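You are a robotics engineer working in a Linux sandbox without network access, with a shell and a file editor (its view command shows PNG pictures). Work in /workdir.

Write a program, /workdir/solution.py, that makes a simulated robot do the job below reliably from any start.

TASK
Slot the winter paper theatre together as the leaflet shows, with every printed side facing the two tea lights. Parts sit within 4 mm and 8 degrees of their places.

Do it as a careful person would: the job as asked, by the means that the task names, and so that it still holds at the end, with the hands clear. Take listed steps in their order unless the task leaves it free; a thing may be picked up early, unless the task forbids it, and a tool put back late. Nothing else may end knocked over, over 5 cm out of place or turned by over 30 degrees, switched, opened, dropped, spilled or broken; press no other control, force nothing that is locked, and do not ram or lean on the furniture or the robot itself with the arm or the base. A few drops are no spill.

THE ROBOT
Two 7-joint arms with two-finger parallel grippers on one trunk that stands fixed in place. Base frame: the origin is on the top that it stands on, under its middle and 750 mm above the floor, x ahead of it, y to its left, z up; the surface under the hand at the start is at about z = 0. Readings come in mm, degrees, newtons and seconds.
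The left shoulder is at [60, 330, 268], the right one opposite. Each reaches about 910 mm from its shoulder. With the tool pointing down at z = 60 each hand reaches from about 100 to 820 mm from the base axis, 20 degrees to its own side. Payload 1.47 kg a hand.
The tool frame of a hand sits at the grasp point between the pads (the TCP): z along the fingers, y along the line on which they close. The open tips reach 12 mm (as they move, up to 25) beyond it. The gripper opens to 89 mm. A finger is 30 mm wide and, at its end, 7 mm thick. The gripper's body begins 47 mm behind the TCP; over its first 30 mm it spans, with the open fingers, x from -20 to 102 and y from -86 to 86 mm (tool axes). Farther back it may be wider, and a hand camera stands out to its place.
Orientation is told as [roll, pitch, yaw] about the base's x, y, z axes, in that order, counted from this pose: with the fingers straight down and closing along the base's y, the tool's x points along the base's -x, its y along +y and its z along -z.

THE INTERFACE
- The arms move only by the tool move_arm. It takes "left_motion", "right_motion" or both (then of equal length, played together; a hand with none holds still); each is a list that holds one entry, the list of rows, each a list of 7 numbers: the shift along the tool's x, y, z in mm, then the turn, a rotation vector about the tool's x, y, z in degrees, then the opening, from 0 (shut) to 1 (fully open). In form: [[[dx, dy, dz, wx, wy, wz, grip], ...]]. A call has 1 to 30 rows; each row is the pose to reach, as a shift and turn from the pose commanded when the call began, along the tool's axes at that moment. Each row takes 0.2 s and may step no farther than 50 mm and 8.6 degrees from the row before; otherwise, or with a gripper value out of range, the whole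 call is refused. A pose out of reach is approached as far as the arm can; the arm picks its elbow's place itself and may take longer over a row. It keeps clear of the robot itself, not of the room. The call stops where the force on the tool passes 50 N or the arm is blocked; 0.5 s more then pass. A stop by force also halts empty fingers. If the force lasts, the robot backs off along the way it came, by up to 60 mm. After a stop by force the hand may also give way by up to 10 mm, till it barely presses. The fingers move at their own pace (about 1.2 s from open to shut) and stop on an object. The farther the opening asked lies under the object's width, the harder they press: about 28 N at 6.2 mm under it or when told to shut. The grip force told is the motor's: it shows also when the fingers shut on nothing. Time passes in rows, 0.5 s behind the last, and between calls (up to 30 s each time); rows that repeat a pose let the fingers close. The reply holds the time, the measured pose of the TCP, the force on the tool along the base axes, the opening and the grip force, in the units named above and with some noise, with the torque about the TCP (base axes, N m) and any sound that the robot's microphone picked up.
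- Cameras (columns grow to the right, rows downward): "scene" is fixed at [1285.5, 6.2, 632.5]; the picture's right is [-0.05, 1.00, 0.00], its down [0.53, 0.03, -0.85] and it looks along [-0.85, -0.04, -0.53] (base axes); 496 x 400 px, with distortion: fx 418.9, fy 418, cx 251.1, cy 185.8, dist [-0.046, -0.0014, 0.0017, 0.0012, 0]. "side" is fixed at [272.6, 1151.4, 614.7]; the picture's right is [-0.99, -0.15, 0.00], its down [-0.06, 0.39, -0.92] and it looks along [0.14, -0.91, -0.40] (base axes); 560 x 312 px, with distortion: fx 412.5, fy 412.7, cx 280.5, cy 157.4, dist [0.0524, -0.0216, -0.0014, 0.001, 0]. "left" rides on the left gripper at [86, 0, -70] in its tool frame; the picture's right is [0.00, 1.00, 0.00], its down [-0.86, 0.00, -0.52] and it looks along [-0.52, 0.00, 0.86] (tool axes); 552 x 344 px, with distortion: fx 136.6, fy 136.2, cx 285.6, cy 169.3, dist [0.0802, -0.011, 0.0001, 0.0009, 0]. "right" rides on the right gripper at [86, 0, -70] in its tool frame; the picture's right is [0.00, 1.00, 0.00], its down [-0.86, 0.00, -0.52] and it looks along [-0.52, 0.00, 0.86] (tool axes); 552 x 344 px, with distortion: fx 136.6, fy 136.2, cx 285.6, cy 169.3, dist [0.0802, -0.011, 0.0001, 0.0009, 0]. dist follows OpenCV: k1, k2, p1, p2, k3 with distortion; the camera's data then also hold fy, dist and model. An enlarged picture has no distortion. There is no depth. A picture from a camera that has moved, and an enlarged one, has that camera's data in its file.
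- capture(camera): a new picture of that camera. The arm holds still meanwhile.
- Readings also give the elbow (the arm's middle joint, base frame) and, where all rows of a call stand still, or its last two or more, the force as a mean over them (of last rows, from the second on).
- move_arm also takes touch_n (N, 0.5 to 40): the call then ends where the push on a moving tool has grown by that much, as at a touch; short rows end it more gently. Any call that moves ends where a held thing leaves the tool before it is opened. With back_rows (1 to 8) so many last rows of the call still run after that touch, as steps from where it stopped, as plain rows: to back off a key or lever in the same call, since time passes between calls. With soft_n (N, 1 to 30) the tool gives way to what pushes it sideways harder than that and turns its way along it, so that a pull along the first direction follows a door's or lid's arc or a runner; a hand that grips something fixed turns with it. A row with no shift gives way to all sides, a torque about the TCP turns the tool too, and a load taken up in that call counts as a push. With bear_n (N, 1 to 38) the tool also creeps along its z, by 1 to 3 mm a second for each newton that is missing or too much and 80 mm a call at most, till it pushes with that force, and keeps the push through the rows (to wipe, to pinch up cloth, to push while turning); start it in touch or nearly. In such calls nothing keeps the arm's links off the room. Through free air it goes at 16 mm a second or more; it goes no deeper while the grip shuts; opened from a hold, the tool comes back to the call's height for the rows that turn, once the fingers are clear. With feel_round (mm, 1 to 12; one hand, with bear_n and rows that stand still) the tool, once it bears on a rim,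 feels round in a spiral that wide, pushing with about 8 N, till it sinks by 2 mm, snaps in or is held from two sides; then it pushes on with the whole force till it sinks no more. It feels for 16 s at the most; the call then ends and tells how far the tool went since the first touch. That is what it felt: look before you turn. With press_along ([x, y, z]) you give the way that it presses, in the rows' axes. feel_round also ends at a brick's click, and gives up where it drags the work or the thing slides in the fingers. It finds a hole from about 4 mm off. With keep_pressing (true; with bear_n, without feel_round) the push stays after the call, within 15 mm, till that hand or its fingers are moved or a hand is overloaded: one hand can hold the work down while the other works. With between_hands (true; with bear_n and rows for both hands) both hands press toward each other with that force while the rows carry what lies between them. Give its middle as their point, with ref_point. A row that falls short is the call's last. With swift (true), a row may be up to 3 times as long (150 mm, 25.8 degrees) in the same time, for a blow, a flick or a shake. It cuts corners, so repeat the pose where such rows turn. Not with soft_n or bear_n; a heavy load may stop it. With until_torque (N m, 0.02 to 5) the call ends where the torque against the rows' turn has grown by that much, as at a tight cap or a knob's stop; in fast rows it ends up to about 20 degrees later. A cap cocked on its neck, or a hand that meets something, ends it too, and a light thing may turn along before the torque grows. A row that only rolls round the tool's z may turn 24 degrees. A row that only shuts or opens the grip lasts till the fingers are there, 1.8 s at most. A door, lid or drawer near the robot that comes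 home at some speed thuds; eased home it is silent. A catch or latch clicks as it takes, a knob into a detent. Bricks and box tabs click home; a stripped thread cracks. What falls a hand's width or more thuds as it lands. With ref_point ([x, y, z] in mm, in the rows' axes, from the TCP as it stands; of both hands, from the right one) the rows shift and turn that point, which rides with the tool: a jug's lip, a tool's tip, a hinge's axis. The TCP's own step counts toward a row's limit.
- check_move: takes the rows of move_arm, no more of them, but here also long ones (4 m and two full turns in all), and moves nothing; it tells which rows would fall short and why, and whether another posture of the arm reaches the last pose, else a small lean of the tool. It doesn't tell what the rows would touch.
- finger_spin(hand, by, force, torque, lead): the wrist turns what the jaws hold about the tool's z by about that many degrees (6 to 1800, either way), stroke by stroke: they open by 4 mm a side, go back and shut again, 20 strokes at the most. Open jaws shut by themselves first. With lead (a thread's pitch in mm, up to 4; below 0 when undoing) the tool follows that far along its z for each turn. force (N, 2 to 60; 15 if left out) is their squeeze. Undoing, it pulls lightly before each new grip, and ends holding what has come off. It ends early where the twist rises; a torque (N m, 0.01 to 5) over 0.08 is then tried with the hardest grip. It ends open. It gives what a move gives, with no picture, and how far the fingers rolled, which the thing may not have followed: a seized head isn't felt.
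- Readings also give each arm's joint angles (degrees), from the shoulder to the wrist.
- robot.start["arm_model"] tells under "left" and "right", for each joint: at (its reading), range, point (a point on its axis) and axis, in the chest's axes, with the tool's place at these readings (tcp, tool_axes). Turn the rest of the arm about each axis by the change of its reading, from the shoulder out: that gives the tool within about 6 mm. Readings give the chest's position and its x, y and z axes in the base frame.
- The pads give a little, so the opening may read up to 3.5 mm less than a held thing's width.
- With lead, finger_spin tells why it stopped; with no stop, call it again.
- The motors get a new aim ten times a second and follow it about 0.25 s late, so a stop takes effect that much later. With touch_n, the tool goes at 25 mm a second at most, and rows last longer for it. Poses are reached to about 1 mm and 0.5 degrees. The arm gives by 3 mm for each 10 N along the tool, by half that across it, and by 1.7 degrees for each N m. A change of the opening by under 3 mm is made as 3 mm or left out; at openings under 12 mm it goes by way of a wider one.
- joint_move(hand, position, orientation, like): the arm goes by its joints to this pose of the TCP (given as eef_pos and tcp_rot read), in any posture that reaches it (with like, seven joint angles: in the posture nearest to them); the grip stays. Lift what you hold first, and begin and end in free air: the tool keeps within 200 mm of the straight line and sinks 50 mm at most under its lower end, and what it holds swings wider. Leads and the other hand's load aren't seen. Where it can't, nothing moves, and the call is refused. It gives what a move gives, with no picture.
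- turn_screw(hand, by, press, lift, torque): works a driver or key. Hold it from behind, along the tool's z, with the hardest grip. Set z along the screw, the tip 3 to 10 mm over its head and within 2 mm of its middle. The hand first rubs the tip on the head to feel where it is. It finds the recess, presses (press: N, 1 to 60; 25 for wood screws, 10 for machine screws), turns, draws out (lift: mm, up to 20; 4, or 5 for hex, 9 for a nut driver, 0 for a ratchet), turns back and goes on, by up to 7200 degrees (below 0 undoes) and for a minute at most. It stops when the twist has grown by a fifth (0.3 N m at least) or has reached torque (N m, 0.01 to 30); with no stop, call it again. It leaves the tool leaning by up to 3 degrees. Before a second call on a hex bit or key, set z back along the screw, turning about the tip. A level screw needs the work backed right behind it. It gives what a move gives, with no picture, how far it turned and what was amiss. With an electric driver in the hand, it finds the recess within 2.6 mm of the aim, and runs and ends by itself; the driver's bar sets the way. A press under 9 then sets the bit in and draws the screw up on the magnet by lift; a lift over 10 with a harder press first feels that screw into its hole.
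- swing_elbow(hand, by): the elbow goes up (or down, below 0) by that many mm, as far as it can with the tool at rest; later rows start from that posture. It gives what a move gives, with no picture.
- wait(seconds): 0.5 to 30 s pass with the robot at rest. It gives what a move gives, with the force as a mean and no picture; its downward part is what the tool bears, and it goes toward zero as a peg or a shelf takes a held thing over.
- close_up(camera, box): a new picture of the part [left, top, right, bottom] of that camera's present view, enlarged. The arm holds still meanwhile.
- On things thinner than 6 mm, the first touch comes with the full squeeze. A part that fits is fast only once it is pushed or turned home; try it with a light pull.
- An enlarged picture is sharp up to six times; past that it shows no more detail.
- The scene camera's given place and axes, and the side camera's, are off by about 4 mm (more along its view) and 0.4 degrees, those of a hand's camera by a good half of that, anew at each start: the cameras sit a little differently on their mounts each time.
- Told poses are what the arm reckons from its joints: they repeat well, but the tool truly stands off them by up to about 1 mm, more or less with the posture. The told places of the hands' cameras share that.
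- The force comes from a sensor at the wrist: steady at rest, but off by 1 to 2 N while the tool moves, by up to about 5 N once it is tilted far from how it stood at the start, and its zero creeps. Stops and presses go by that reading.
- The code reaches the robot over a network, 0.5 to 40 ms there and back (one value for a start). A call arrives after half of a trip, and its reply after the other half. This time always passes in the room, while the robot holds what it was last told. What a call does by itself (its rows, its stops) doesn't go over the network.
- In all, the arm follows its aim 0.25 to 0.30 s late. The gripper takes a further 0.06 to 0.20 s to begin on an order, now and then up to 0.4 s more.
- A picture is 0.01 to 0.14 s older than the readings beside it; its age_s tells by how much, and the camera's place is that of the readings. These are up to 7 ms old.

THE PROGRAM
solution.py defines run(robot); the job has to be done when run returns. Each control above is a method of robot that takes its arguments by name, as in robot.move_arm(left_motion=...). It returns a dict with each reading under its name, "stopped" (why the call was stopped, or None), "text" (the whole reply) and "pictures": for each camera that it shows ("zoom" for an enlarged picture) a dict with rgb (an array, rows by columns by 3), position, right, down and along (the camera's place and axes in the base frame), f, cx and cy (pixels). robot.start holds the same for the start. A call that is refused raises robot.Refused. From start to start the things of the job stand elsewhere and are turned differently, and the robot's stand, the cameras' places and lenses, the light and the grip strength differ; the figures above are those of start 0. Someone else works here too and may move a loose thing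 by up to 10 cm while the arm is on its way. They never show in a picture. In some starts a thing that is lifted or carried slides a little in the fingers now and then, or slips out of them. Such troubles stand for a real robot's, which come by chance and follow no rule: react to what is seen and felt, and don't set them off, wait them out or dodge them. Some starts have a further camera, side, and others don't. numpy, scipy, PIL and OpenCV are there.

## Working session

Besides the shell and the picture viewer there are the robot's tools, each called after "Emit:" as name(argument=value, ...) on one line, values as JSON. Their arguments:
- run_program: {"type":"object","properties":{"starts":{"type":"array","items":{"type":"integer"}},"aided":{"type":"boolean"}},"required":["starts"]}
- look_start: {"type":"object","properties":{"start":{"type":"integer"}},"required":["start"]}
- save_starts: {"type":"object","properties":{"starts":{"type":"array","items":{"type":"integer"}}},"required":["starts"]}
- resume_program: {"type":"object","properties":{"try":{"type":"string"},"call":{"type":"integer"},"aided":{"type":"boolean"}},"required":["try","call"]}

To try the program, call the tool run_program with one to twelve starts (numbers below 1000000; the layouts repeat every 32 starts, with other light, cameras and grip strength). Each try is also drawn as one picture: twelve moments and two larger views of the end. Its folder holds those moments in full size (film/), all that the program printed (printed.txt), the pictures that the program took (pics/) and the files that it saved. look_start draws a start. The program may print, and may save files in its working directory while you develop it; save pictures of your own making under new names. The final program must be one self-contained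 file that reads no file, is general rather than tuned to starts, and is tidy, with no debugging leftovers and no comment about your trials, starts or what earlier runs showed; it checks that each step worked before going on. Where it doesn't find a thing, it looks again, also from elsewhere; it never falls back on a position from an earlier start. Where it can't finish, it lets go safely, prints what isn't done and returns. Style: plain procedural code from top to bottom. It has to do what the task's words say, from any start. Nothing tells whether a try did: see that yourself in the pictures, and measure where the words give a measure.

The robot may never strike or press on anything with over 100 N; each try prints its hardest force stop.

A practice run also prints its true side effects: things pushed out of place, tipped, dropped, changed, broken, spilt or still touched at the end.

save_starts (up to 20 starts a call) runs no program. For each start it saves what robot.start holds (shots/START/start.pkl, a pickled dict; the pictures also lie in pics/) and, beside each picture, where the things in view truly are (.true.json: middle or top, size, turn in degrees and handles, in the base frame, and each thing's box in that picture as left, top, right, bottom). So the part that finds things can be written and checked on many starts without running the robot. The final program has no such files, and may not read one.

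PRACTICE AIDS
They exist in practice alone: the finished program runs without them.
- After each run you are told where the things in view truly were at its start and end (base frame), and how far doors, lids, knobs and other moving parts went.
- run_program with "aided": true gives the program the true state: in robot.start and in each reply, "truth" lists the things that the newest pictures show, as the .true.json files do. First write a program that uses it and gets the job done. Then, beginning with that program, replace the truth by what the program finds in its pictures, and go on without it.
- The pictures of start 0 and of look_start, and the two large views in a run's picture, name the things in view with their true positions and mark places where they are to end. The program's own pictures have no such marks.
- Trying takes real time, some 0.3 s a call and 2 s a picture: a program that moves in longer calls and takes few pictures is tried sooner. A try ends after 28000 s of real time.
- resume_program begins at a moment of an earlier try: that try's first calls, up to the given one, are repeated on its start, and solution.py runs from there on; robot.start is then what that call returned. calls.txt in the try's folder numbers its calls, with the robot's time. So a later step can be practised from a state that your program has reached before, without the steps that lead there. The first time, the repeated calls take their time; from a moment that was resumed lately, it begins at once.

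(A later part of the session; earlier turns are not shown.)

```bash
cd /workdir && cat src/10_head.py src/20_geom.py src/22_kit.py src/23_shapes.py | cut -c1-200
```

```text
"""Slots the winter paper theatre together in the order of its leaflet.

Lengths are in mm and angles in degrees. A pose is a 4 x 4 matrix in the base frame. A card's own frame has its
origin in the middle of its lower edge, x along that edge, z up and the printed side toward -y. The front of the
stage, with the tea lights, is toward -y as well.
"""
from contextlib import suppress
from functools import cache
from itertools import islice

import cv2
import numpy as np
from numpy.linalg import inv, norm
from scipy.ndimage import gaussian_filter
from scipy.optimize import least_squares
from scipy.spatial.transform import Rotation

HANDS = ("left", "right")


class Unfinished(Exception):
    """Why the job cannot go on."""


class Dropped(Exception):
    """The part has left the fingers."""


# ---------------------------------------------------------------- poses and pictures

def pose(x=0.0, y=0.0, z=0.0, yaw=0.0, pitch=0.0, roll=0.0):
    result = np.eye(4)
    if yaw or pitch or roll:
        result[:3, :3] = Rotation.from_euler("xyz", [roll, pitch, yaw], degrees=True).as_matrix()
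    result[:3, 3] = x, y, z
    return result


def twist(six):
    """The pose made of a shift and a rotation vector."""
    result = pose(*six[:3])
    result[:3, :3] = Rotation.from_rotvec(six[3:], degrees=True).as_matrix()
    return result


def untwist(frame):
    return np.r_[frame[:3, 3], Rotation.from_matrix(frame[:3, :3]).as_rotvec(degrees=True)]


def yaw_of(frame):
    return np.degrees(np.arctan2(-frame[0, 1], frame[1, 1]))


def at(frame, points):
    return np.asarray(points, float) @ frame[:3, :3].T + frame[:3, 3]


def grid(*axes):
    return np.stack(np.meshgrid(*axes, indexing="ij"), -1).reshape(-1, len(axes)).astype(float)


def span(reach, step):
    return np.arange(-round(reach / step), round(reach / step) + 1) * step


def ring(radius, z, count):
    angles = np.arange(count) * 2 * np.pi / count
    return np.c_[radius * np.cos(angles), radius * np.sin(angles), np.full(count, z)]


def as_view(picture):
    """A picture together with its camera's pose (x right, y down, z along the view)."""
    frame = pose(*picture["position"])
    frame[:3, :3] = Rotation.from_matrix(np.c_[picture["right"], picture["down"], picture["along"]]).as_matrix()
    return {**picture, "pose": frame, "rgb": picture["rgb"].astype(np.float32)}


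def project(view, points):
    """Pixel columns and rows of points; what lies behind the camera falls outside the picture."""
    to_camera = inv(view["pose"]).astype(np.float32)
    x, y, z = np.moveaxis(np.asarray(points, np.float32) @ to_camera[:3, :3].T + to_camera[:3, 3], -1, 0)
    ahead = z > 0.3 * np.abs(x) + 0.3 * np.abs(y)
    x, y = x / np.where(ahead, z, 1), y / np.where(ahead, z, 1)
    if view.get("dist") is not None:
        square = np.minimum(x * x + y * y, 6)
        scale = 1 + square * (float(view["dist"][0]) + square * float(view["dist"][1]))
        x, y = x * scale, y * scale
    return (np.where(ahead, float(view["f"]) * x + float(view["cx"]), np.float32(-99)),
            float(view.get("fy", view["f"])) * y + float(view["cy"]))


def sample(view, image, points):
    """The values of an image of that view where the points show; zero outside it."""
    columns, rows = (a.reshape(-1, a.shape[-1]) for a in project(view, points))
    return cv2.remap(image, columns, rows, cv2.INTER_LINEAR).reshape(points.shape[:-1] + image.shape[2:])


def in_view(view, points):
    columns, rows = project(view, points)
    height, width = view["rgb"].shape[:2]
    return (columns > 2) & (columns < width - 3) & (rows > 2) & (rows < height - 3)


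def placed(frame, shifts, points):
    """The points of a thing at `frame` after each of the shifts (x, y, yaw) in its own axes."""
    cos, sin = np.cos(np.radians(shifts[:, 2:])), np.sin(np.radians(shifts[:, 2:]))
    x, y, z = points.T
    moved = np.stack([shifts[:, :1] + cos * x - sin * y, shifts[:, 1:2] + sin * x + cos * y, z + 0 * cos], -1)
    return at(frame, moved)


def best_shifts(score, shifts, count=1):
    """The shifts that score highest, and their scores."""
    scores = np.concatenate([score(shifts[i:i + 4000]) for i in range(0, len(shifts), 4000)])
    order = np.argsort(-scores)[:count]
    return shifts[order], scores[order]


# ---------------------------------------------------------------- the kit

def card(rack, in_rack, on_stage, width, height, grip, sink=12, foot=20, jaws=(20, 0, 14)):
    """A card: where it stands in its rack (x, y, yaw) and on the stage (x, y, z, yaw), its size, how high over its
    lower edge the finger tips take it, how deep it sinks into its place, the width of its foot, and the jaws'
    opening to come over it, to hold it and to let go of it."""
    return {"rack": rack, "in_rack": pose(*in_rack[:2], 5, in_rack[2]), "on_stage": pose(*on_stage), "width": width,
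            "height": height, "grip": grip, "sink": sink, "foot": foot, "jaws": jaws}


def panel(in_rack, on_stage):
    return card("panel rack", (0, in_rack, 0), (0, on_stage, 6), 150, 112, 92, foot=150)


# All parts, in the order of the leaflet.
CARDS = {
    "cottage": card("figure rack", (-35, -23.5, 0), (22, 70, 6), 42, 64, 32),
    "deer": card("figure rack", (35, -23.5, 0), (-16, 40, 6), 42, 58, 26),
    "fox": card("figure rack", (0, -78.5, 0), (26, 10, 6), 44, 48, 24),
    "snowman": card("figure rack", (65, -78.5, 0), (-40, -20, 6), 24, 57, 28),
    "night sky": panel(80, 85),
    "hill": panel(-40, 55),
    "forest": panel(40, 25),
    "icicles": panel(-80, -5),
    "curtain": panel(0, -35),
    "first comb": card("panel rack", (154, 0, 90), (-64, 25, 102, 90), 140, 30, 18.5, 16, 140),
    "second comb": card("panel rack", (118, 0, 90), (64, 25, 102, 90), 140, 30, 18.5, 16, 140),
    "moon crest": card("figure rack", (0, 78.5, 0), (0, 85, 120), 146, 48, 11, foot=146),
    "star crest": card("figure rack", (0, 31.5, 0), (0, -35, 120), 146, 45, 13, foot=146),
    "sleigh": card("figure rack", (-65, -78.5, 0), (0, -70, 6), 42, 35, 20, jaws=(52, 35, 50)),
}
LIGHTS = {name: {"on_stage": pose(x, -70, 12), "height": 35, "grip": 7, "sink": 6, "jaws": (52, 31.5, 47)}
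          for name, x in (("first tea light", -62), ("second tea light", 62))}
PARTS = {**CARDS, **LIGHTS}
PANELS = ("night sky", "hill", "forest", "icicles", "curtain")
COMBS = ("first comb", "second comb")


def polygon(*numbers):
    return np.reshape(numbers, (-1, 2)).astype(float)


def mirrored(*numbers):
    """The corners of a symmetric outline, from those of its right half."""
    return np.r_[polygon(*numbers), polygon(*numbers)[::-1] * [-1, 1]]


TAB = (-10, 12, -10, 2, -8.5, 0, 8.5, 0, 10, 2, 10, 12)
CREST_FOOT = (60, 0, 62.3, 3, 62.3, 6, 65.7, 6, 65.7, 3, 68, 0, 73, 0, 73, 14)
PANEL = mirrored(73.5, 0, 75, 2, 75, 112, 68.5, 112, 65.7, 109, 65.7, 104, 62.3, 104, 62.3, 109, 59.5, 112)
COMB = mirrored(1.7, 8, 1.7, 3, 4, 0, 26, 0, 28.3, 3, 28.3, 8, 31.7, 8, 31.7, 3, 34, 0, 56, 0, 58.3, 3, 58.3, 8, 61.7, 8,
                61.7, 3, 64, 0, 70, 0, 70, 30, 64, 30, 61.7, 27, 61.7, 24, 58.3, 24, 58.3, 27, 56, 30)

# Each card's outline as corners (x, z), anticlockwise from the front, and then its window, clockwise.
SHAPES = {
    "cottage": [polygon(*TAB, 17, 12, 17, 42, 21, 42, 13, 51, 13, 62, 7, 62, 7, 57.5, 0, 64, -21, 42, -17, 42, -17, 12)],
    "deer": [polygon(*TAB, 15, 12, 15, 15, 13, 15, 14, 33, 17, 39, -4, 38, -7, 47, -2, 57, -6, 57, -10, 51.5, -13, 58,
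                     -17, 57, -13.5, 48, -21, 44, -20, 41, -13, 41, -11, 15, -15, 15, -15, 12),
             polygon(-7, 15, -6, 27, 7, 27, 9, 15)],
    "fox": [polygon(*TAB, 13, 12, 20, 20, 20, 33, 14, 28, 10, 20.5, 6, 30, 1, 36, 2, 48, -3, 43, -8, 43, -13, 48,
                    -13, 38, -9, 32, -12, 12)],
    "snowman": [mirrored(*TAB[6:], 12, 12, 12, 15, 8, 15, 10.5, 18, 12, 24, 10.5, 30, 5.5, 36, 8, 41, 5.5, 47, 9, 47,
                         9, 49.5, 5, 49.5, 5, 57)],
    "night sky": [PANEL],
    "hill": [PANEL, polygon(-62, 98, 62, 98, 62, 47, 40, 29, 9, 27, -15, 37, -40, 53, -62, 61)],
    "forest": [PANEL, polygon(-62, 98, 62, 98, 62, 67, 56, 82, 47, 60, 51, 60, 43.5, 42, 48, 42, 40.5, 25, -38, 25,
                              -46, 44, -41, 44, -49.5, 65, -45.5, 65, -55, 90, -62, 72)],
    "icicles": [PANEL, polygon(-62, 98, -43, 98, -38, 82, -33, 98, -29, 98, -24, 88, -19, 98, -13, 98, -8, 86, -3, 98,
                               9, 98, 14, 90, 19, 98, 25, 98, 30, 84, 35, 98, 62, 98, 62, 34, 48, 28, 24, 22, -22, 22.5,
                               -62, 33)],
    "curtain": [PANEL, mirrored(55, 20.5, 59, 48, 55, 70, 42, 88, 22, 95, 1, 97)[::-1]],
    "first comb": [COMB],
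    "second comb": [COMB],
    "moon crest": [np.r_[np.roll(mirrored(*CREST_FOOT), 8, 0), polygon(
        42, 14, 47, 21, 48, 28, 47, 35, 43, 41, 37, 45, 29, 46.5, 34, 40, 35.5, 33, 31, 23.5, 26, 20.5, 20, 19.5, 13, 21,
        18, 14, 10, 14, 8, 18, 2, 21, -6, 22, -16, 20.5, -24, 24.5, -34, 26, -44, 25, -52, 20.5, -54.5, 14)]],
    "star crest": [mirrored(*CREST_FOOT, 48, 14, 22, 22, 9, 22, 8.5, 25, 16, 33, 5, 35, 0.1, 45)],
    "sleigh": [polygon(*TAB, 17, 12, 22, 18, 21, 30, 16, 30, 12, 24, -6, 24, -11, 34, -20, 35, -16, 18, -19, 12)],
}

# Rectangles that together cover a crest more closely than one does: from x, to x, height.
BLOCKS = {"moon crest": ((-73, 73, 14), (-55, 10, 26), (13, 48, 47)), "star crest": ((-73, 73, 14), (-45, 45, 22), (-16, 16, 45))}

# Where a card that lies flat can be pinched edge to edge: the middle of the pads (x, z), the angle of the line on
# which they close, and the width between them.
AT_TAB = (0, -4.5, 0, 20)
AT_BARS = [(x, z, 0, 13) for x in (-68.5, 68.5) for z in (80, 66, 52)]
AT_TOP = [(x, 105, 90, 14) for x in (-30, 0, 30)]
PINCHES = {
    "cottage": [AT_TAB, (0, 24, 0, 34), (0, 32, 90, 64)],
    "deer": [AT_TAB, (0, 6, 0, 30), (-4, 29, 90, 58)],
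    "fox": [AT_TAB, (3.5, 28, 0, 33), (-4, 24, 90, 48)],
    "snowman": [AT_TAB, (0, 19, 0, 24), (0, 28.5, 90, 57)],
    "night sky": [(side * x, z, -side * angle, 12) for side in (-1, 1) for x, z, angle in ((75.6, 120.1, 20), (78.1, 119.7, 30))],
    "hill": AT_BARS[:1] + AT_BARS[3:5] + AT_TOP + [(24, 14.4, 90, 28.8)],
    "forest": AT_TOP + [(x, 12.5, 90, 25) for x in (-16, 18)],
    "icicles": AT_BARS + [(0, 11.2, 90, 22.4)],
    "curtain": [(x, 48, 0, 18.6) for x in (-65.7, 65.7)] + [(0, 103.7, 90, 16.6)] + [(x, 10.2, 90, 20.5) for x in (-34, 0, 34)],
    **dict.fromkeys(COMBS, [(x, 15, 90, 30) for x in (-60, -45, -15, 15, 45, 60)]),
    "moon crest": [(-72, 7, 90, 14), (67, 7, 90, 14), (-34, 13, 90, 26), (-4, 11, 90, 22)],
    "star crest": [(x, 7, 90, 14) for x in (-65, 65)] + [(x, 11, 90, 22) for x in (-33, 33)] + [(0, 22.5, 90, 45)],
    "sleigh": [AT_TAB, (1, 25, 10, 40), (-6, 17.5, 90, 35)],
}
```

```bash
cd /workdir && cat src/62_handle.py src/66_job.py
```

```text
# ---------------------------------------------------------------- taking a part and setting it down

def still_there(hand, thing, reach):
    """Measures the thing afresh from where the hand is; tells if it is within `reach` of where it was."""
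    if thing in LIGHTS:
        return measure_light(look(hand, around(state["poses"][thing], 36)), thing)
    middle = state["poses"][thing] @ pose(40 * (thing == "panel rack"))
    return measure(look(hand, around(middle, 150)), thing, reach)


def approach(hand, support, local, rise, near):
    """Brings the tool to `near` above its pose `local` on the support, by way of `rise` above it. Where the support
    does not show as it was, the hand goes up again and looks for it. Tells if the tool is there."""
    def target(height):
        return raised(state["poses"][support] @ local, height)

    for found_again in (False, True):
        before = state["poses"][support]
        if not bring(hand, target(rise)):
            raise Unfinished(f"the way to the {support} is not clear")
        if still_there(hand, support, 8) or found_again:
            stopped = glide(hand, target(near + 10), 5, touch_n=6)
            if not stopped and (still_there(hand, support, 6) or found_again):
                glide(hand, target(near), 2.5, touch_n=4)
                return True
            lift(hand, (target(rise) - tool_pose(hand))[2, 3])
            if stopped:
                return False
        if not (search_light(support) if support in LIGHTS else search(support, 120)):
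            raise Unfinished(f"the {support} cannot be found")
        if norm((state["poses"][support] - before)[:2, 3]) > 5:
            return False
    return False


def note_held(name, hand, grasp):
    """Notes the part as held in that grasp, but for how far the tool stands off it along the pads."""
    miss = untwist(inv(tool_pose(hand)) @ part_pose(name) @ grasp)
    state["parts"][name] = (hand, twist(miss @ ALONG_PADS) @ inv(grasp))


def take(name):
    """Takes the part up from where it stands. One that is not there has to be looked for."""
    merit, hand, grasp, turn = plan(name)
    print(name, hand, "merit", round(merit), "grasp", untwist(grasp @ DOWN).round())  # debug
    if merit <= -3:
        raise Unfinished(f"no hand reaches both the {name} and its place")
    part, (support, local) = PARTS[name], state["parts"][name]
    state["parts"][name] = support, local @ turn
    rise = rise_over(support, part_pose(name))
    set_grip(hand, part["jaws"][0])
    if approach(hand, support, local @ turn @ grasp, rise, part["height"] - part["grip"] + 4):
        if not glide(hand, part_pose(name) @ grasp, 4, touch_n=6):
            set_grip(hand, part["jaws"][1])
            print("   gripped", untwist(inv(part_pose(name) @ grasp) @ tool_pose(hand)).round(1), grip_width(hand), state["reading"][hand + "_finger_force"])  # debug
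            if holds(hand):
                note_held(name, hand, grasp)
            else:
                set_grip(hand, part["jaws"][0])
        if state["parts"][name][0] != hand:
            note_lost(name)
        lift(hand, rise)
        tell(hand, name, "lifted")  # debug
    elif name in CARDS:
        note_lost(name)


def rub(hand, seat, support, shifts):
    """Bears lightly on the held part while it passes level through these shifts (x, y) from its seat."""
    tool = tool_pose(hand)
    corners = np.r_[[tool[:2, 3]], seat[:2, 3] + shifts @ state["poses"][support][:2, :2].T]
    steps = np.linspace(0, 4 / 3, 25)[1:] * len(shifts)
    path = [np.interp(steps, range(len(corners)), each) for each in corners.T]
    rows = [[*spot, 0, 0, 0, grip_of(hand)] for spot in at(inv(tool), np.c_[(*path, 0 * steps + tool[2, 3])]).tolist()]
    call("move_arm", **{hand + "_motion": [rows]}, bear_n=4, press_along=(-tool[2, :3]).tolist())


def lower(hand, seat, support, on_top):
    """Lowers the held part to its seat; how far short of it it stays. Where it catches, the hand rubs it round in
    small loops. A part that goes on top is swayed instead, which tips the panels in the play of their slots till the
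    notches meet."""
    def short():
        return (tool_pose(hand) - seat)[2, 3]

    centre, sways = [(0, 0)], [[(0, 5)], [(0, -5)]] * 2
    loops = [np.r_[ring(radius, 0, 8)[[*range(8), 0], :2], centre] for radius in (1.5, 3)]
    if glide(hand, raised(seat, -5), 1, touch_n=3.5) and short() > 1.5:
        rub(hand, seat, support, centre)
        print("   bore", round(short(), 1))  # debug
    for shifts in sways + loops + sways if on_top else loops:
        if short() > (5 if on_top else 3):
            rub(hand, seat, support, shifts)
            print("   swayed", round(short(), 1))  # debug
    if on_top and norm((tool_pose(hand) - seat)[:2, 3]) > 2.5:
        rub(hand, seat, support, centre)
    print("   lowered", untwist(inv(seat) @ tool_pose(hand)).round(1), "short", round(short(), 1), state["reading"][hand + "_wrist_force"])  # debug
    return short()


def put(name, support, local, allowed):
    """Sets the held part into that place, and lets go if it comes to rest within `allowed` of its seat; tells if so."""
    hand, held = state["parts"][name]
    rise = rise_over(support, state["poses"][support] @ local)
    local = local @ turns_of(name)[rooms_at(name, (support, local), [hand], [inv(held)]).argmax()]
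    if not approach(hand, support, local @ inv(held), rise, PARTS[name]["sink"] + 5):
        return False
    tell(hand, name, "near")  # debug
    seated = -4 < lower(hand, state["poses"][support] @ local @ inv(held), support, local[2, 3] > 100) < allowed
    if seated:
        state["parts"][name] = (support, local)
        set_grip(hand, grip_width(hand) + 11)
    tell(hand, name, "placed" if seated else "stuck")  # debug
    lift(hand, rise)
    if seated and not in_place(hand, name):
        print("   NOT IN PLACE", name)  # debug
        note_lost(name)
    return seated


def in_place(hand, name):
    """Whether the part shows where it has been put, leaning as it may, to the hand's camera or the scene's."""
    still_there(hand, state["parts"][name][0], 6)
    if name in LIGHTS:
        state["poses"][name] = part_pose(name)
        return still_there(hand, name, 0) and norm((state["poses"][name] - part_pose(name))[:2, 3]) < 3
    frames = np.array([part_pose(name) @ pose(0, y, roll=roll) for y, roll in grid(span(4, 2), span(3, 1.5))])
    return any(match([sighting(look(camera, surroundings(name)), name)], frames, card_edges(name, 2.5, 150), 2.5).max() > 0.1
               for camera in (hand, "scene"))


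# ---------------------------------------------------------------- the job

def deliver(name, tried):
    """Puts the held part in its place, or else where it can be taken up anew, or else into the other hand. After
    each miss it looks how the card lies in the fingers."""
    for to_stage, allowed in ((True, 3), (True, 4.5), (True, 4.5), (False, 4.5), (False, 4.5)):
        hand, held = state["parts"][name]
        place, merit = best_carry(name, [hand], [inv(held)], np.array([lean_of(inv(held)) / 3]),
                                  np.full((1, 1, 1), 99), to_stage)
        print("   deliver", name, hand, place[0], place[1][:2, 3], merit.round())  # debug
        if merit.max() <= -3:
            break
        if put(name, *place, allowed if name in CARDS else 3 if place[0] == "stage" else 12):
            return
        if name in CARDS:
            inspect(name)
    if name in LIGHTS:
        raise Unfinished(f"the {name} cannot be set down")
    hand_over(name, tried)


def draw_back():
    """Takes the hands out from between things, along their fingers."""
    for hand in sorted(HANDS, key=lambda each: -state["openings"][each]):
        if tool_pose(hand)[2, 3] < 340:
            glide(hand, tool_pose(hand) @ pose(z=-70), 8)


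def install(name):
    """Brings the part to its place on the stage, from wherever it is or gets to."""
    tried, sightings = [], None
    for _ in range(30):
        support = state["parts"][name][0]
        try:
            if support == "stage":
                return
            if support in HANDS:
                deliver(name, tried)
            elif support != "nowhere":
                take(name)
                if sightings and state["parts"][name][0] in HANDS:
                    inspect(name)
            elif name in CARDS:
                sightings = search_card(name)
                if state["parts"][name][0] == name:
                    pick_up(name, sightings, tried)
            elif not search_light(name):
                raise Unfinished(f"the {name} cannot be found")
        except Dropped:
            print(f"Slipped out of the fingers: the {name}.")
            note_lost(name)
            draw_back()
    raise Unfinished(f"the {name} does not go into its place")


def let_go():
    """Sets down what a hand still holds, on the bare end of the figures' tray if it can get there."""
    for name, (hand, _) in list(state["parts"].items()):
        if hand in HANDS:
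            try:
                spot = at(state["poses"]["figure rack"], [20, -150, tool_pose(hand)[2, 3]])
                target = pose(*(spot - tool_pose(hand)[:3, 3])) @ tool_pose(hand)
                if comfort(hand, [target], grip_width(hand))[0] > 10:
                    bring(hand, target)
                glide(hand, raised(tool_pose(hand), -tool_pose(hand)[2, 3]), 4, touch_n=3)
            except Dropped:
                pass
            note_lost(name)
            set_grip(hand, grip_width(hand) + 11)
            lift(hand, 150)


def begin(robot):
    start = robot.start
    state.update(robot=robot, reading=start, poses={"nowhere": pose(z=-999)}, corrections={},
                 judged=np.eye(4), openings=dict.fromkeys(HANDS, 89),
                 parts={**{name: (card["rack"], card["in_rack"]) for name, card in CARDS.items()},
                        **dict.fromkeys(LIGHTS, ("nowhere", np.eye(4)))},
                 cameras={name: as_view(picture) for name, picture in start["pictures"].items()},
                 arms={hand: {"chest": np.array(start["chest position"], float), "swivel": 0,
                              **{key: np.array(value, float) for key, value in start["arm_model"][hand].items()}}
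                       for hand in HANDS})
    for hand in HANDS:
        state["cameras"][hand]["pose"] = inv(tool_pose(hand)) @ state["cameras"][hand]["pose"]


def run(robot):
    begin(robot)
    try:
        survey()
        for name in PARTS:
            make_room()
            checkpoint(name)  # debug
            soft_install(name)  # debug
            continue  # debug
            install(name)
        print("The theatre is put together.")
    except (Unfinished, robot.Refused) as reason:
        left = [name for name, (support, _) in state["parts"].items() if support != "stage"]
        print(f"Stopped: {reason}. Not in place: {', '.join(left)}.")
        let_go()
    for hand in HANDS:
        park(hand)
    finale()  # debug
```

```bash
cd /workdir && ls runs | tail -30; ls runs/036_start7 | head -80; cat dev/lg.py; cat dev/debug.py
```

```text
025_start0
026_start0
026_start8
027_start8
028_start10
028_start15
028_start17
028_start9
029_start10
030_start1
030_start2
030_start4
030_start5
030_start6
030_start9
031_start2
032_start2
033_start2
034_start2
035_start2
036_start12
036_start13
036_start16
036_start18
036_start19
036_start3
036_start33
036_start36
036_start37
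036_start7
calls.txt
film
film.png
fit0012.jpg
fit0018.jpg
fit0023.jpg
fit0026.jpg
fit0029.jpg
fit0032.jpg
fit0035.jpg
fit0038.jpg
fit0041.jpg
fit0044.jpg
fit0051.jpg
fit0054.jpg
fit0057.jpg
fit0060.jpg
fit0063.jpg
fit0066.jpg
fit0082.jpg
fit0084.jpg
fit0093.jpg
fit0095.jpg
fit0103.jpg
fit0108.jpg
fit0110.jpg
fit0119.jpg
fit0121.jpg
fit0129.jpg
fit0134.jpg
fit0136.jpg
fit0145.jpg
fit0147.jpg
fit0155.jpg
fit0160.jpg
fit0162.jpg
fit0171.jpg
fit0173.jpg
fit0182.jpg
fit0189.jpg
fit0191.jpg
fit0200.jpg
fit0202.jpg
fit0210.jpg
fit0215.jpg
fit0217.jpg
fit0226.jpg
fit0228.jpg
fit0236.jpg
fit0241.jpg
fit0243.jpg
fit0252.jpg
fit0254.jpg
fit0262.jpg
fit0267.jpg
fit0269.jpg
fit0278.jpg
fit0280.jpg
fit0303.jpg
fit0305.jpg
fit0313.jpg
fit0318.jpg
fit0320.jpg
fit0329.jpg
fit0331.jpg
fit0342.jpg
fit0347.jpg
fit0349.jpg
fit0361.jpg
fit0363.jpg
fit0383.jpg
fit0385.jpg
fit0414.jpg
fit0416.jpg
fit0428.jpg
fit0436.jpg
fit0438.jpg
fit0447.jpg
fit0449.jpg
fit0457.jpg
"""compact log: parts that needed anything special"""
import sys,re
for run in [a for a in sys.argv[1:] if a[0]!='-']:
    L=open(f'/workdir/runs/{run}/log.txt').read().splitlines(); blocks=[[]]
    for l in L:
        if '== ' in l: blocks.append([])
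        blocks[-1].append(l)
    print('#####',run)
    for b in blocks[1:]:
        t='\n'.join(b)
        if not re.search('INJECT|lipped|swayed|stuck|UNFIN|found|STOP|recognise|light .*light \\[|NOT IN',t) and t.count('deliver')<2: continue
        out=[]
        for l in b:
            if re.search('measure |gripped|leans|lifted|in place|   bore|SOUND|refused|FINALE|   meet 0| reached|placed|left the tool',l) and not ('measure ' in l and float(l.split()[-3 if 'light' not in l else -2])<0.5): continue
            l=re.sub(r'np\.float\d+\((.*?)\)',r'\1',l); l=re.sub(r' +',' ',l).replace('[ ','[').replace('. ',' ').replace('.]',']').replace('-0 ','0 '); l=re.sub(r' call \d+| w [\d.]+| t [\d.]+| grasp.*','',l).strip()
            n,l=l.split(' ',1); l=re.sub(r'lowered \[.*?\] short (\S+).*',r'low \1',l); l=re.sub(r'\[stuck.*','stuck',l); l=l.replace('swayed','sw').replace('deliver '+b[0].split('== ')[1].split(' call')[0],'deliver')
            out.append((n+' ' if re.match('==|found|held|Slip|hand|pick|STOP|meas|drag|NOT',l) else '')+l[:130])
        print(' | '.join(out))


import pickle as _pk, time as _time
np.set_printoptions(precision=2, suppress=True, linewidth=200)
_OFF = {"deer": np.array([-2, 0, 0]), "fox": np.array([3.3, 0, 0]), "sleigh": np.array([1.3, 0, 0])}
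_N = [0]; _call = call; _CALLS = [0]; _TRUTH = {}
_NAMES = {"cottage": "cottage", "deer": "deer", "fox": "fox", "snowman": "snowman", "sleigh": "sleigh", "night sky": "night sky", "hill": "hill", "forest": "forest", "icicles": "icicle", "curtain": "curtain", "first comb": "comb", "second comb": "comb", "moon crest": "moon", "star crest": "star", "first tea light": "light", "second tea light": "light"}
def call(control, **a):
    _CALLS[0] += 1
    r = _call(control, **a)
    if r.get("stopped") and "as much as was asked" not in str(r["stopped"]): print("   STOP", control, r["stopped"])
    if r.get("sound") or "sound" in r.get("text", ""): print("   SOUND", [l for l in r["text"].splitlines() if "sound" in l])
    if "truth" in r: _TRUTH["last"] = r["truth"]
    return r
def draw(view, frame, edges, tag=""):
    im = np.clip(view["rgb"], 0, 255).astype(np.uint8).copy()
    for u, v in zip(*project(view, at(frame, edges[:, 0]))):
        if abs(u) < 3000 and abs(v) < 3000: cv2.circle(im, (int(round(u * 8)), int(round(v * 8))), 5, (255, 0, 0), -1, cv2.LINE_AA, 3)
    cv2.imwrite(f"fit{_CALLS[0]:04d}{tag}.jpg", im[..., ::-1])
def tell(hand, name, tag):
    if "truth" not in state["robot"].start and not _TRUTH: return
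    F = part_pose(name); h = 35 if name in LIGHTS else CARDS[name]["height"]; c = at(F, [0, 0, h / 2])
    view = look("scene", at(F, grid([-90, 90], [-90, 90], [-20, h + 30])))
    if tag in ("near", "stuck", "lifted"): keep(f"{name}_scene_{tag}", view, hand=hand, name=name)
    L = [t for t in _TRUTH.get("last", []) if _NAMES[name] in t["name"]]
    if not L: print("   [", tag, "not in truth ] w", grip_width(hand), "call", _CALLS[0]); return
    t = min(L, key=lambda t: norm(t["centre"] - c))
    print("   [", tag, at(inv(F), t["centre"]).round(1) - [0, 0, h / 2] - _OFF.get(name, 0), "yaw", round((t["yaw"] - yaw_of(F) + 180) % 360 - 180), "tilt", t["tilt"], "] w", grip_width(hand), "call", _CALLS[0])
def checkpoint(name):
    print("==", name, "call", _CALLS[0], "t", state["reading"]["clock"])
    _pk.dump({k: v for k, v in state.items() if k not in ("robot", "reading")} | {"cameras": {k: {**v, "rgb": v["rgb"].astype(np.uint8)[..., :1] * 0} for k, v in state["cameras"].items()}}, open(f"state_{name.replace(' ', '_')}.pkl", "wb"))

def _stage_truth():
    look("scene", at(state["poses"]["stage"], grid([-110, 110], [-110, 110], [0, 170])))
    T = _TRUTH.get("last", []); s = [t for t in T if "stage" in t["name"]]
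    if not s: return {}
    F = pose(*s[0]["centre"][:2], 0, yaw_of(state["poses"]["stage"])); out = {}
    for n in PARTS:
        if state["parts"].get(n, ("",))[0] in ("stage",) + HANDS:
            c = at(PARTS[n]["on_stage"], [0, 0, (35 if n in LIGHTS else CARDS[n]["height"]) / 2]); L = [t for t in T if _NAMES[n] in t["name"]]
            if L:
                t = min(L, key=lambda t: norm(at(inv(F), t["centre"]) - c)); out[n] = (at(inv(F), t["centre"]) - c - _OFF.get(n, 0), t["tilt"], (t["yaw"] - s[0]["yaw"] + 180) % 360 - 180)
    return out
def leans():
    if not _TRUTH: return
    print("   leans", " ".join(f"{n.replace(' ', '')[:6]}:{d[1]:.1f}/{t}" for n, (d, t, _) in _stage_truth().items() if n in list(PARTS)[4:13]))
def finale():
    if not _TRUTH: return
    T = _stage_truth(); bad = {n: (d.round(1).tolist(), t, y) for n, (d, t, y) in T.items() if n != "moon crest" and (norm(d) > 2.5 or t > 3 or (n in CARDS and n not in COMBS and abs(y) > 3))}
    print("FINALE t", state["reading"]["clock"], "calls", _CALLS[0], "seen", len(T), "worst", round(max([norm(d) for d, _, _ in T.values()], default=0), 1), "odd", bad, _FAILS,)
_PICS = []
def keep(tag, view, **more):
    _pk.dump(dict(tag=tag, view={**view, "rgb": cv2.imencode(".png", view["rgb"].astype(np.uint8))[1]}, state={k: state[k] for k in ("poses", "parts", "openings", "corrections")}, reading={k: v for k, v in state["reading"].items() if k not in ("pictures", "truth")}, truth=_TRUTH.get("last"), **more), open(f"v{_CALLS[0]:04d}_{tag.replace(' ', '_')}.pkl", "wb"))
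def own(hand, name, tag):
    F = part_pose(name); w = 22 if name in LIGHTS else CARDS[name]["width"] / 2; h = 35 if name in LIGHTS else CARDS[name]["height"]
    keep(f"{name}_{tag}", look(hand, at(F, grid([-w - 8, w + 8], [-10, 10], [-10, h]))), hand=hand, name=name)
_measure = measure
def measure(view, thing, reach):
    keep("m_" + thing, view); return _measure(view, thing, reach)

_FAILS = []
def soft_install(name):
    try: install(name)
    except Unfinished as e:
        print("UNFINISHED", e); _FAILS.append(str(e)); let_go()
        if state["parts"][name][0] == name or "cannot be found" in str(e) and name in str(e): return
        if "no hand" not in str(e): raise
def overlay(v, name, F, im=None, size=330):
    im = (v["rgb"] if im is None else im); c = at(F, [0, 0, CARDS[name]["height"] / 2]); u, w = [float(a[0]) for a in project(v, c[None])]
    r = (max(CARDS[name]["width"], CARDS[name]["height"]) * .62 + 15) * v["f"] / at(inv(v["pose"]), c)[2]; s = size / 2 / r
    M = np.array([[s, 0, size / 2 - u * s], [0, s, size / 2 - w * s]]); out = cv2.warpAffine(np.clip(im, 0, 255).astype(np.uint8), M, (size, size), flags=cv2.INTER_CUBIC)
    for C in SHAPES[name]:
        P = np.c_[project(v, at(F, np.insert(C, 1, 0, 1)))]; cv2.polylines(out, [np.int32((P @ M[:, :2].T + M[:, 2]) * 8)], True, (255, 0, 255) if facing(v, F[None])[0] > 0 else (0, 255, 0), 1, cv2.LINE_AA, 3)
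    return out
def show(sightings, name, F, tag, **more):
    cv2.imwrite(f"s{_CALLS[0]:04d}_{tag}_{name.replace(' ', '_')}.jpg", np.vstack([np.hstack([overlay(v, name, F, im(v)) for v in sightings]) for im in (lambda v: None, lambda v: 255 * v["map"][..., [0, 0, 0]])])[..., ::-1])
    _pk.dump(dict(name=name, frame=F, **more, views=[{k: (cv2.imencode(".png", x.astype(np.uint8))[1] if k == "rgb" else x.astype(np.float16) if k in ("map", "green") else x) for k, x in v.items()} for v in sightings], state={k: state[k] for k in ("poses", "parts", "openings", "corrections")}, reading={k: v for k, v in state["reading"].items() if k not in ("pictures", "truth")}, truth=_TRUTH.get("last")), open(f"s{_CALLS[0]:04d}_{tag}_{name.replace(' ', '_')}.pkl", "wb"))
_print = print; _LOG = open("log.txt", "w"); _T0 = _time.time()
def print(*a, **k):
    _print(f"{_CALLS[0]:4d}", *a, **k, file=_LOG, flush=True)
    if a and str(a[0]).startswith(("The ", "Slipped", "Stopped", "UNFIN", "FINALE")): _print(*a)
```

```bash
cd /workdir && awk '/== first comb/,/== star crest/' runs/036_start7/log.txt | cut -c1-260
```

```text
 343 == first comb call 343 t 606.4
 343 first comb right merit 29 grasp [ 0.  0. 43.  0.  0.  0.]
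 347    measure panel rack [-0.23  0.38 -0.29 -0.01] z 0.39 0.78 369 369
 349    measure panel rack [-0.25 -0.02 -0.25  0.13] z 0.14 0.72 303 303
 352    gripped [ 0.2 -0.4 -0.  -0.2  0.3 -0.3] 3.1 25.6
 355    [ lifted [-1.2 -0.  -0.3] yaw 0 tilt 0 ] w 2.7 call 355
 355    deliver first comb right stage [-64.  25.] [[29.]]
 361    measure stage [ 0.04 -0.56  0.23 -0.02] z 0.09 0.95 140 140
 363    measure stage [-0.07 -0.05 -0.01  0.  ] z 0.08 0.95 128 128
 365    [ near [-1.2 -0.2  0. ] yaw 0 tilt 0 ] w 2.7 call 365
 367    bore 7.9
 368    swayed 5.0
 369    lowered [ 1.6 -0.3 -3.7 -0.1 -0.1  0.4] short 3.8 [0.1, 0.2, 3.9]
 370    [ stuck [-0.1  0.7  0.2] yaw 0 tilt 4 ] w 2.7 call 370
 373    meet 0 [520. 250. 200.   0.   0. -20.] 62
 378    held [ 1.   0.   0.8 -0.  -3.6  0. ] [0.69 0.68]
 378    deliver first comb right stage [-64.  25.] [[27.]]
 383    measure stage [ 0.    0.35 -0.02 -0.08] z 0.06 0.95 136 136
 385    measure stage [ 0.04 -0.16 -0.02  0.07] z 0.04 0.95 126 126
 387    [ near [-0.3  0.2 -4.2] yaw 0 tilt 0 ] w 2.7 call 387
 389    bore 8.1
 390    swayed 8.2
 391    swayed 8.2
 392    swayed 7.8
 393    swayed 8.2
 394    swayed 8.2
 395    swayed 7.9
 396    swayed 7.9
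 397    swayed 8.2
 398    swayed 8.0
 399    swayed 8.2
 400    lowered [ 0.7 -0.  -8.3  0.2  0.2 -0.2] short 8.3 [0.1, -0.1, 3.6]
 401    [ stuck [ 0.  -0.  -4.4] yaw 0 tilt 4 ] w 2.7 call 401
 404    meet 0 [520. 250. 200.   0.   0. -20.] 62
 409    held [ 1.6 -0.  -3.5  0.  -4.1 -0. ] [0.73 0.72]
 409    deliver first comb right stage [-64.  25.] [[26.]]
 414    measure stage [-0.18  0.22  0.08 -0.02] z 0.13 0.95 128 128
 416    measure stage [ 0.18 -0.01 -0.    0.01] z 0.13 0.95 118 118
 418    [ near [-0.4  0.1 -4.6] yaw 0 tilt 0 ] w 2.7 call 418
 420    bore 12.5
 421    swayed 12.4
 422    swayed 4.3
 423    lowered [ 0.4 -0.1 -4.3  0.1 -0.1 -0.1] short 4.3 [-0.5, -1.2, 4.0]
 425    [ placed [-0.9 -0.5 -0.1] yaw 0 tilt 0 ] w 14.7 call 425
 428    measure stage [-0.02 -0.21 -0.13  0.02] z 0.0 0.95 127 127
 429 == second comb call 429 t 827.3
 429 second comb right merit 29 grasp [ 0.  0. 43.  0.  0.  0.]
 436    measure panel rack [-0.08 -0.04  0.38 -0.09] z 0.52 0.95 341 341
 438    measure panel rack [-0.31  0.02 -0.1  -0.  ] z 0.42 0.82 301 301
 441    gripped [ 0.5 -0.  -0.2 -0.3 -0.3 -0. ] 2.7 25.7
 444    [ lifted [-1.2  0.3 -0.6] yaw 0 tilt 0 ] w 2.7 call 444
 444    deliver second comb right stage [64. 25.] [[29.]]
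 447    measure stage [0.08 0.57 0.04 0.05] z 0.04 0.95 138 138
 449    measure stage [-0.07 -0.22  0.04 -0.12] z 0.08 0.95 128 128
 451    [ near [-0.9 -0.5 -0.6] yaw 0 tilt 0 ] w 2.7 call 451
 452    lowered [-0.3  0.2 -0.6 -0.1  0.3  0.2] short 0.6 [0.3, -0.1, 0.4]
 454    [ placed [-1.3  0.3 -0.1] yaw -1 tilt 0 ] w 14.7 call 454
 457    measure stage [-0.07 -0.14 -0.1   0.11] z -0.01 0.95 131 131
 458 == moon crest call 458 t 865.5
 458 moon crest left merit 28 grasp [  0.   0.  36.   0.   0. 180.]
 465    measure figure rack [ 0.05  0.43  0.05 -0.03] z 0.3 0.9 192 192
 467    measure figure rack [-0.05  0.05  0.05  0.02] z 0.35 0.94 180 180
 470    gripped [-0.1  0.1  0.1  0.3 -0.3  0.1] 2.7 25.4
 473    [ lifted not in truth ] w 2.7 call 473
 473    deliver moon crest left stage [ 0. 85.] [[28.]]
 476    measure stage [-0.26  0.85 -0.04  0.13] z -0.05 0.96 141 141
 478    measure stage [-0.2  -0.4  -0.13 -0.01] z -0.19 0.95 129 129
 480    [ near not in truth ] w 2.7 call 480
 481    lowered [ 0.1 -0.5 -0.6 -0.1  0.2  0.1] short 0.6 [0.6, 0.4, 1.7]
 483    [ placed not in truth ] w 14.7 call 483
 486    measure stage [ 0.5   0.42 -0.03  0.02] z -0.22 0.94 147 147
 487 == star crest call 487 t 909.7
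```

```bash
cd /workdir && ls runs/036_start7 | grep -v -E '^(fit|v0|s0|state)'; tail -32 runs/036_start7/printed.txt | cut -c1-250; awk '/== star crest/,0' runs/036_start7/log.txt | tail -62| cut -c1-330 | grep -v 'measure '
```

```text
calls.txt
film
film.png
log.txt
pics
printed.txt
solution.py
Slipped out of the fingers: the star crest.
The theatre is put together.
FINALE t 1511.7 calls 781 seen 15 worst 3.7 odd {'night sky': ([1.1, 2.3, 0.0], 2, 0.0), 'forest': ([0.9, 2.5, 0.0], 2, 0.0), 'first comb': ([0.7, 3.5, 0.0], 0, -91.0), 'second comb': ([0.5, 3.4, 0.0], 0, -91.0), 'star crest': ([0.3, 3.7, 0.5], 0, 0.
 651 == sleigh call 651 t 1303.8
 651 sleigh left merit 8 grasp [ -3.   1.  47.   5. -26.  91.]
 660    gripped [-0.2  0.4  0.   0.1  0.   0.2] 38.9 18.2
 663    [ lifted [-0.6 -0.1 -0.5] yaw 0 tilt 0 ] w 38.9 call 663
 663    deliver sleigh left figure rack [ 0.  78.5] [[10.]]
 670    [ near [-0.2 -0.3 -0.1] yaw 0 tilt 0 ] w 38.9 call 670
 672    bore -0.1
 672    lowered [ 0.3 -0.2  0.1 -0.  -0.3 -0. ] short -0.1 [0.1, 0.5, 3.9]
 674    [ placed [-0.4 -0.8  0.1] yaw 0 tilt 0 ] w 48.7 call 674
 678 sleigh right merit 22 grasp [ -3.  -2.  47.   5. -26.  91.]
 690    gripped [ 0.6 -0.4 -0.7  0.  -0.1 -0.1] 38.9 18.2
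 693    [ lifted [ 0.  -0.8 -0.7] yaw 0 tilt 0 ] w 38.9 call 693
 693    deliver sleigh right stage [  0. -70.] [[20.]]
 694    refused it found no way there; nothing moved
 695    refused it found no way there; nothing moved
 706    [ near [-0.6  0.  -0.4] yaw 0 tilt 0 ] w 38.9 call 706
 707    lowered [ 0.1 -0.3 -0.5  0.1  0.1 -0.2] short 0.5 [-0.8, -1.4, -1.6]
 709    [ placed [ 0.1 -0.4  0.2] yaw 0 tilt 0 ] w 49.6 call 709
 713 == first tea light call 713 t 1395.2
 713 first tea light left merit 18 grasp [ -0. -12.  35.  16. -16.  89.]
 725    gripped [-0.5  0.3 -0.2 -0.  -0.1 -0.4] 35.7 8.2
 728    [ lifted [-0.3  1.6 -0.5] yaw -105 tilt 0 ] w 35.7 call 728
 728    deliver first tea light left stage [-62. -70.] [[14.]]
 736    [ near [ 0.7  1.2 -1.1] yaw -106 tilt 0 ] w 35.7 call 736
 738    bore 3.9
 739    swayed 0.4
 739    lowered [-1.2 -0.8  0.1  0.3  0.1  0.1] short 0.4 [-0.6, 0.5, 3.3]
 741    [ placed [0.8 2.2 0.6] yaw -106 tilt 0 ] w 45.6 call 741
 745 == second tea light call 745 t 1450.8
 745 second tea light left merit 17 grasp [ -0. -12.  34.  12. -12.  89.]
 754    gripped [ 0.2 -0.  -0.6  0.3 -0.2  0.1] 35.7 8.4
 757    [ lifted [ 0.4  1.6 -0.3] yaw -110 tilt 0 ] w 35.7 call 757
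 757    deliver second tea light left stage [ 62. -70.] [[14.]]
 768    [ near [ 0.   0.9 -0.2] yaw -110 tilt 0 ] w 35.7 call 768
 770    bore 3.6
 771    swayed 2.5
 771    lowered [-1.2  1.1 -2.3 -0.3 -0.  -0.3] short 2.5 [-1.9, 0.6, 4.1]
 773    [ placed [-1.   1.3  0.5] yaw -110 tilt 0 ] w 46.0 call 773
 777 The theatre is put together.
 781 FINALE t 1511.7 calls 781 seen 15 worst 3.7 odd {'night sky': ([1.1, 2.3, 0.0], 2, 0.0), 'forest': ([0.9, 2.5, 0.0], 2, 0.0), 'first comb': ([0.7, 3.5, 0.0], 0, -91.0), 'second comb': ([0.5, 3.4, 0.0], 0, -91.0), 'star crest': ([0.3, 3.7, 0.5], 0, 0.0)} []
```

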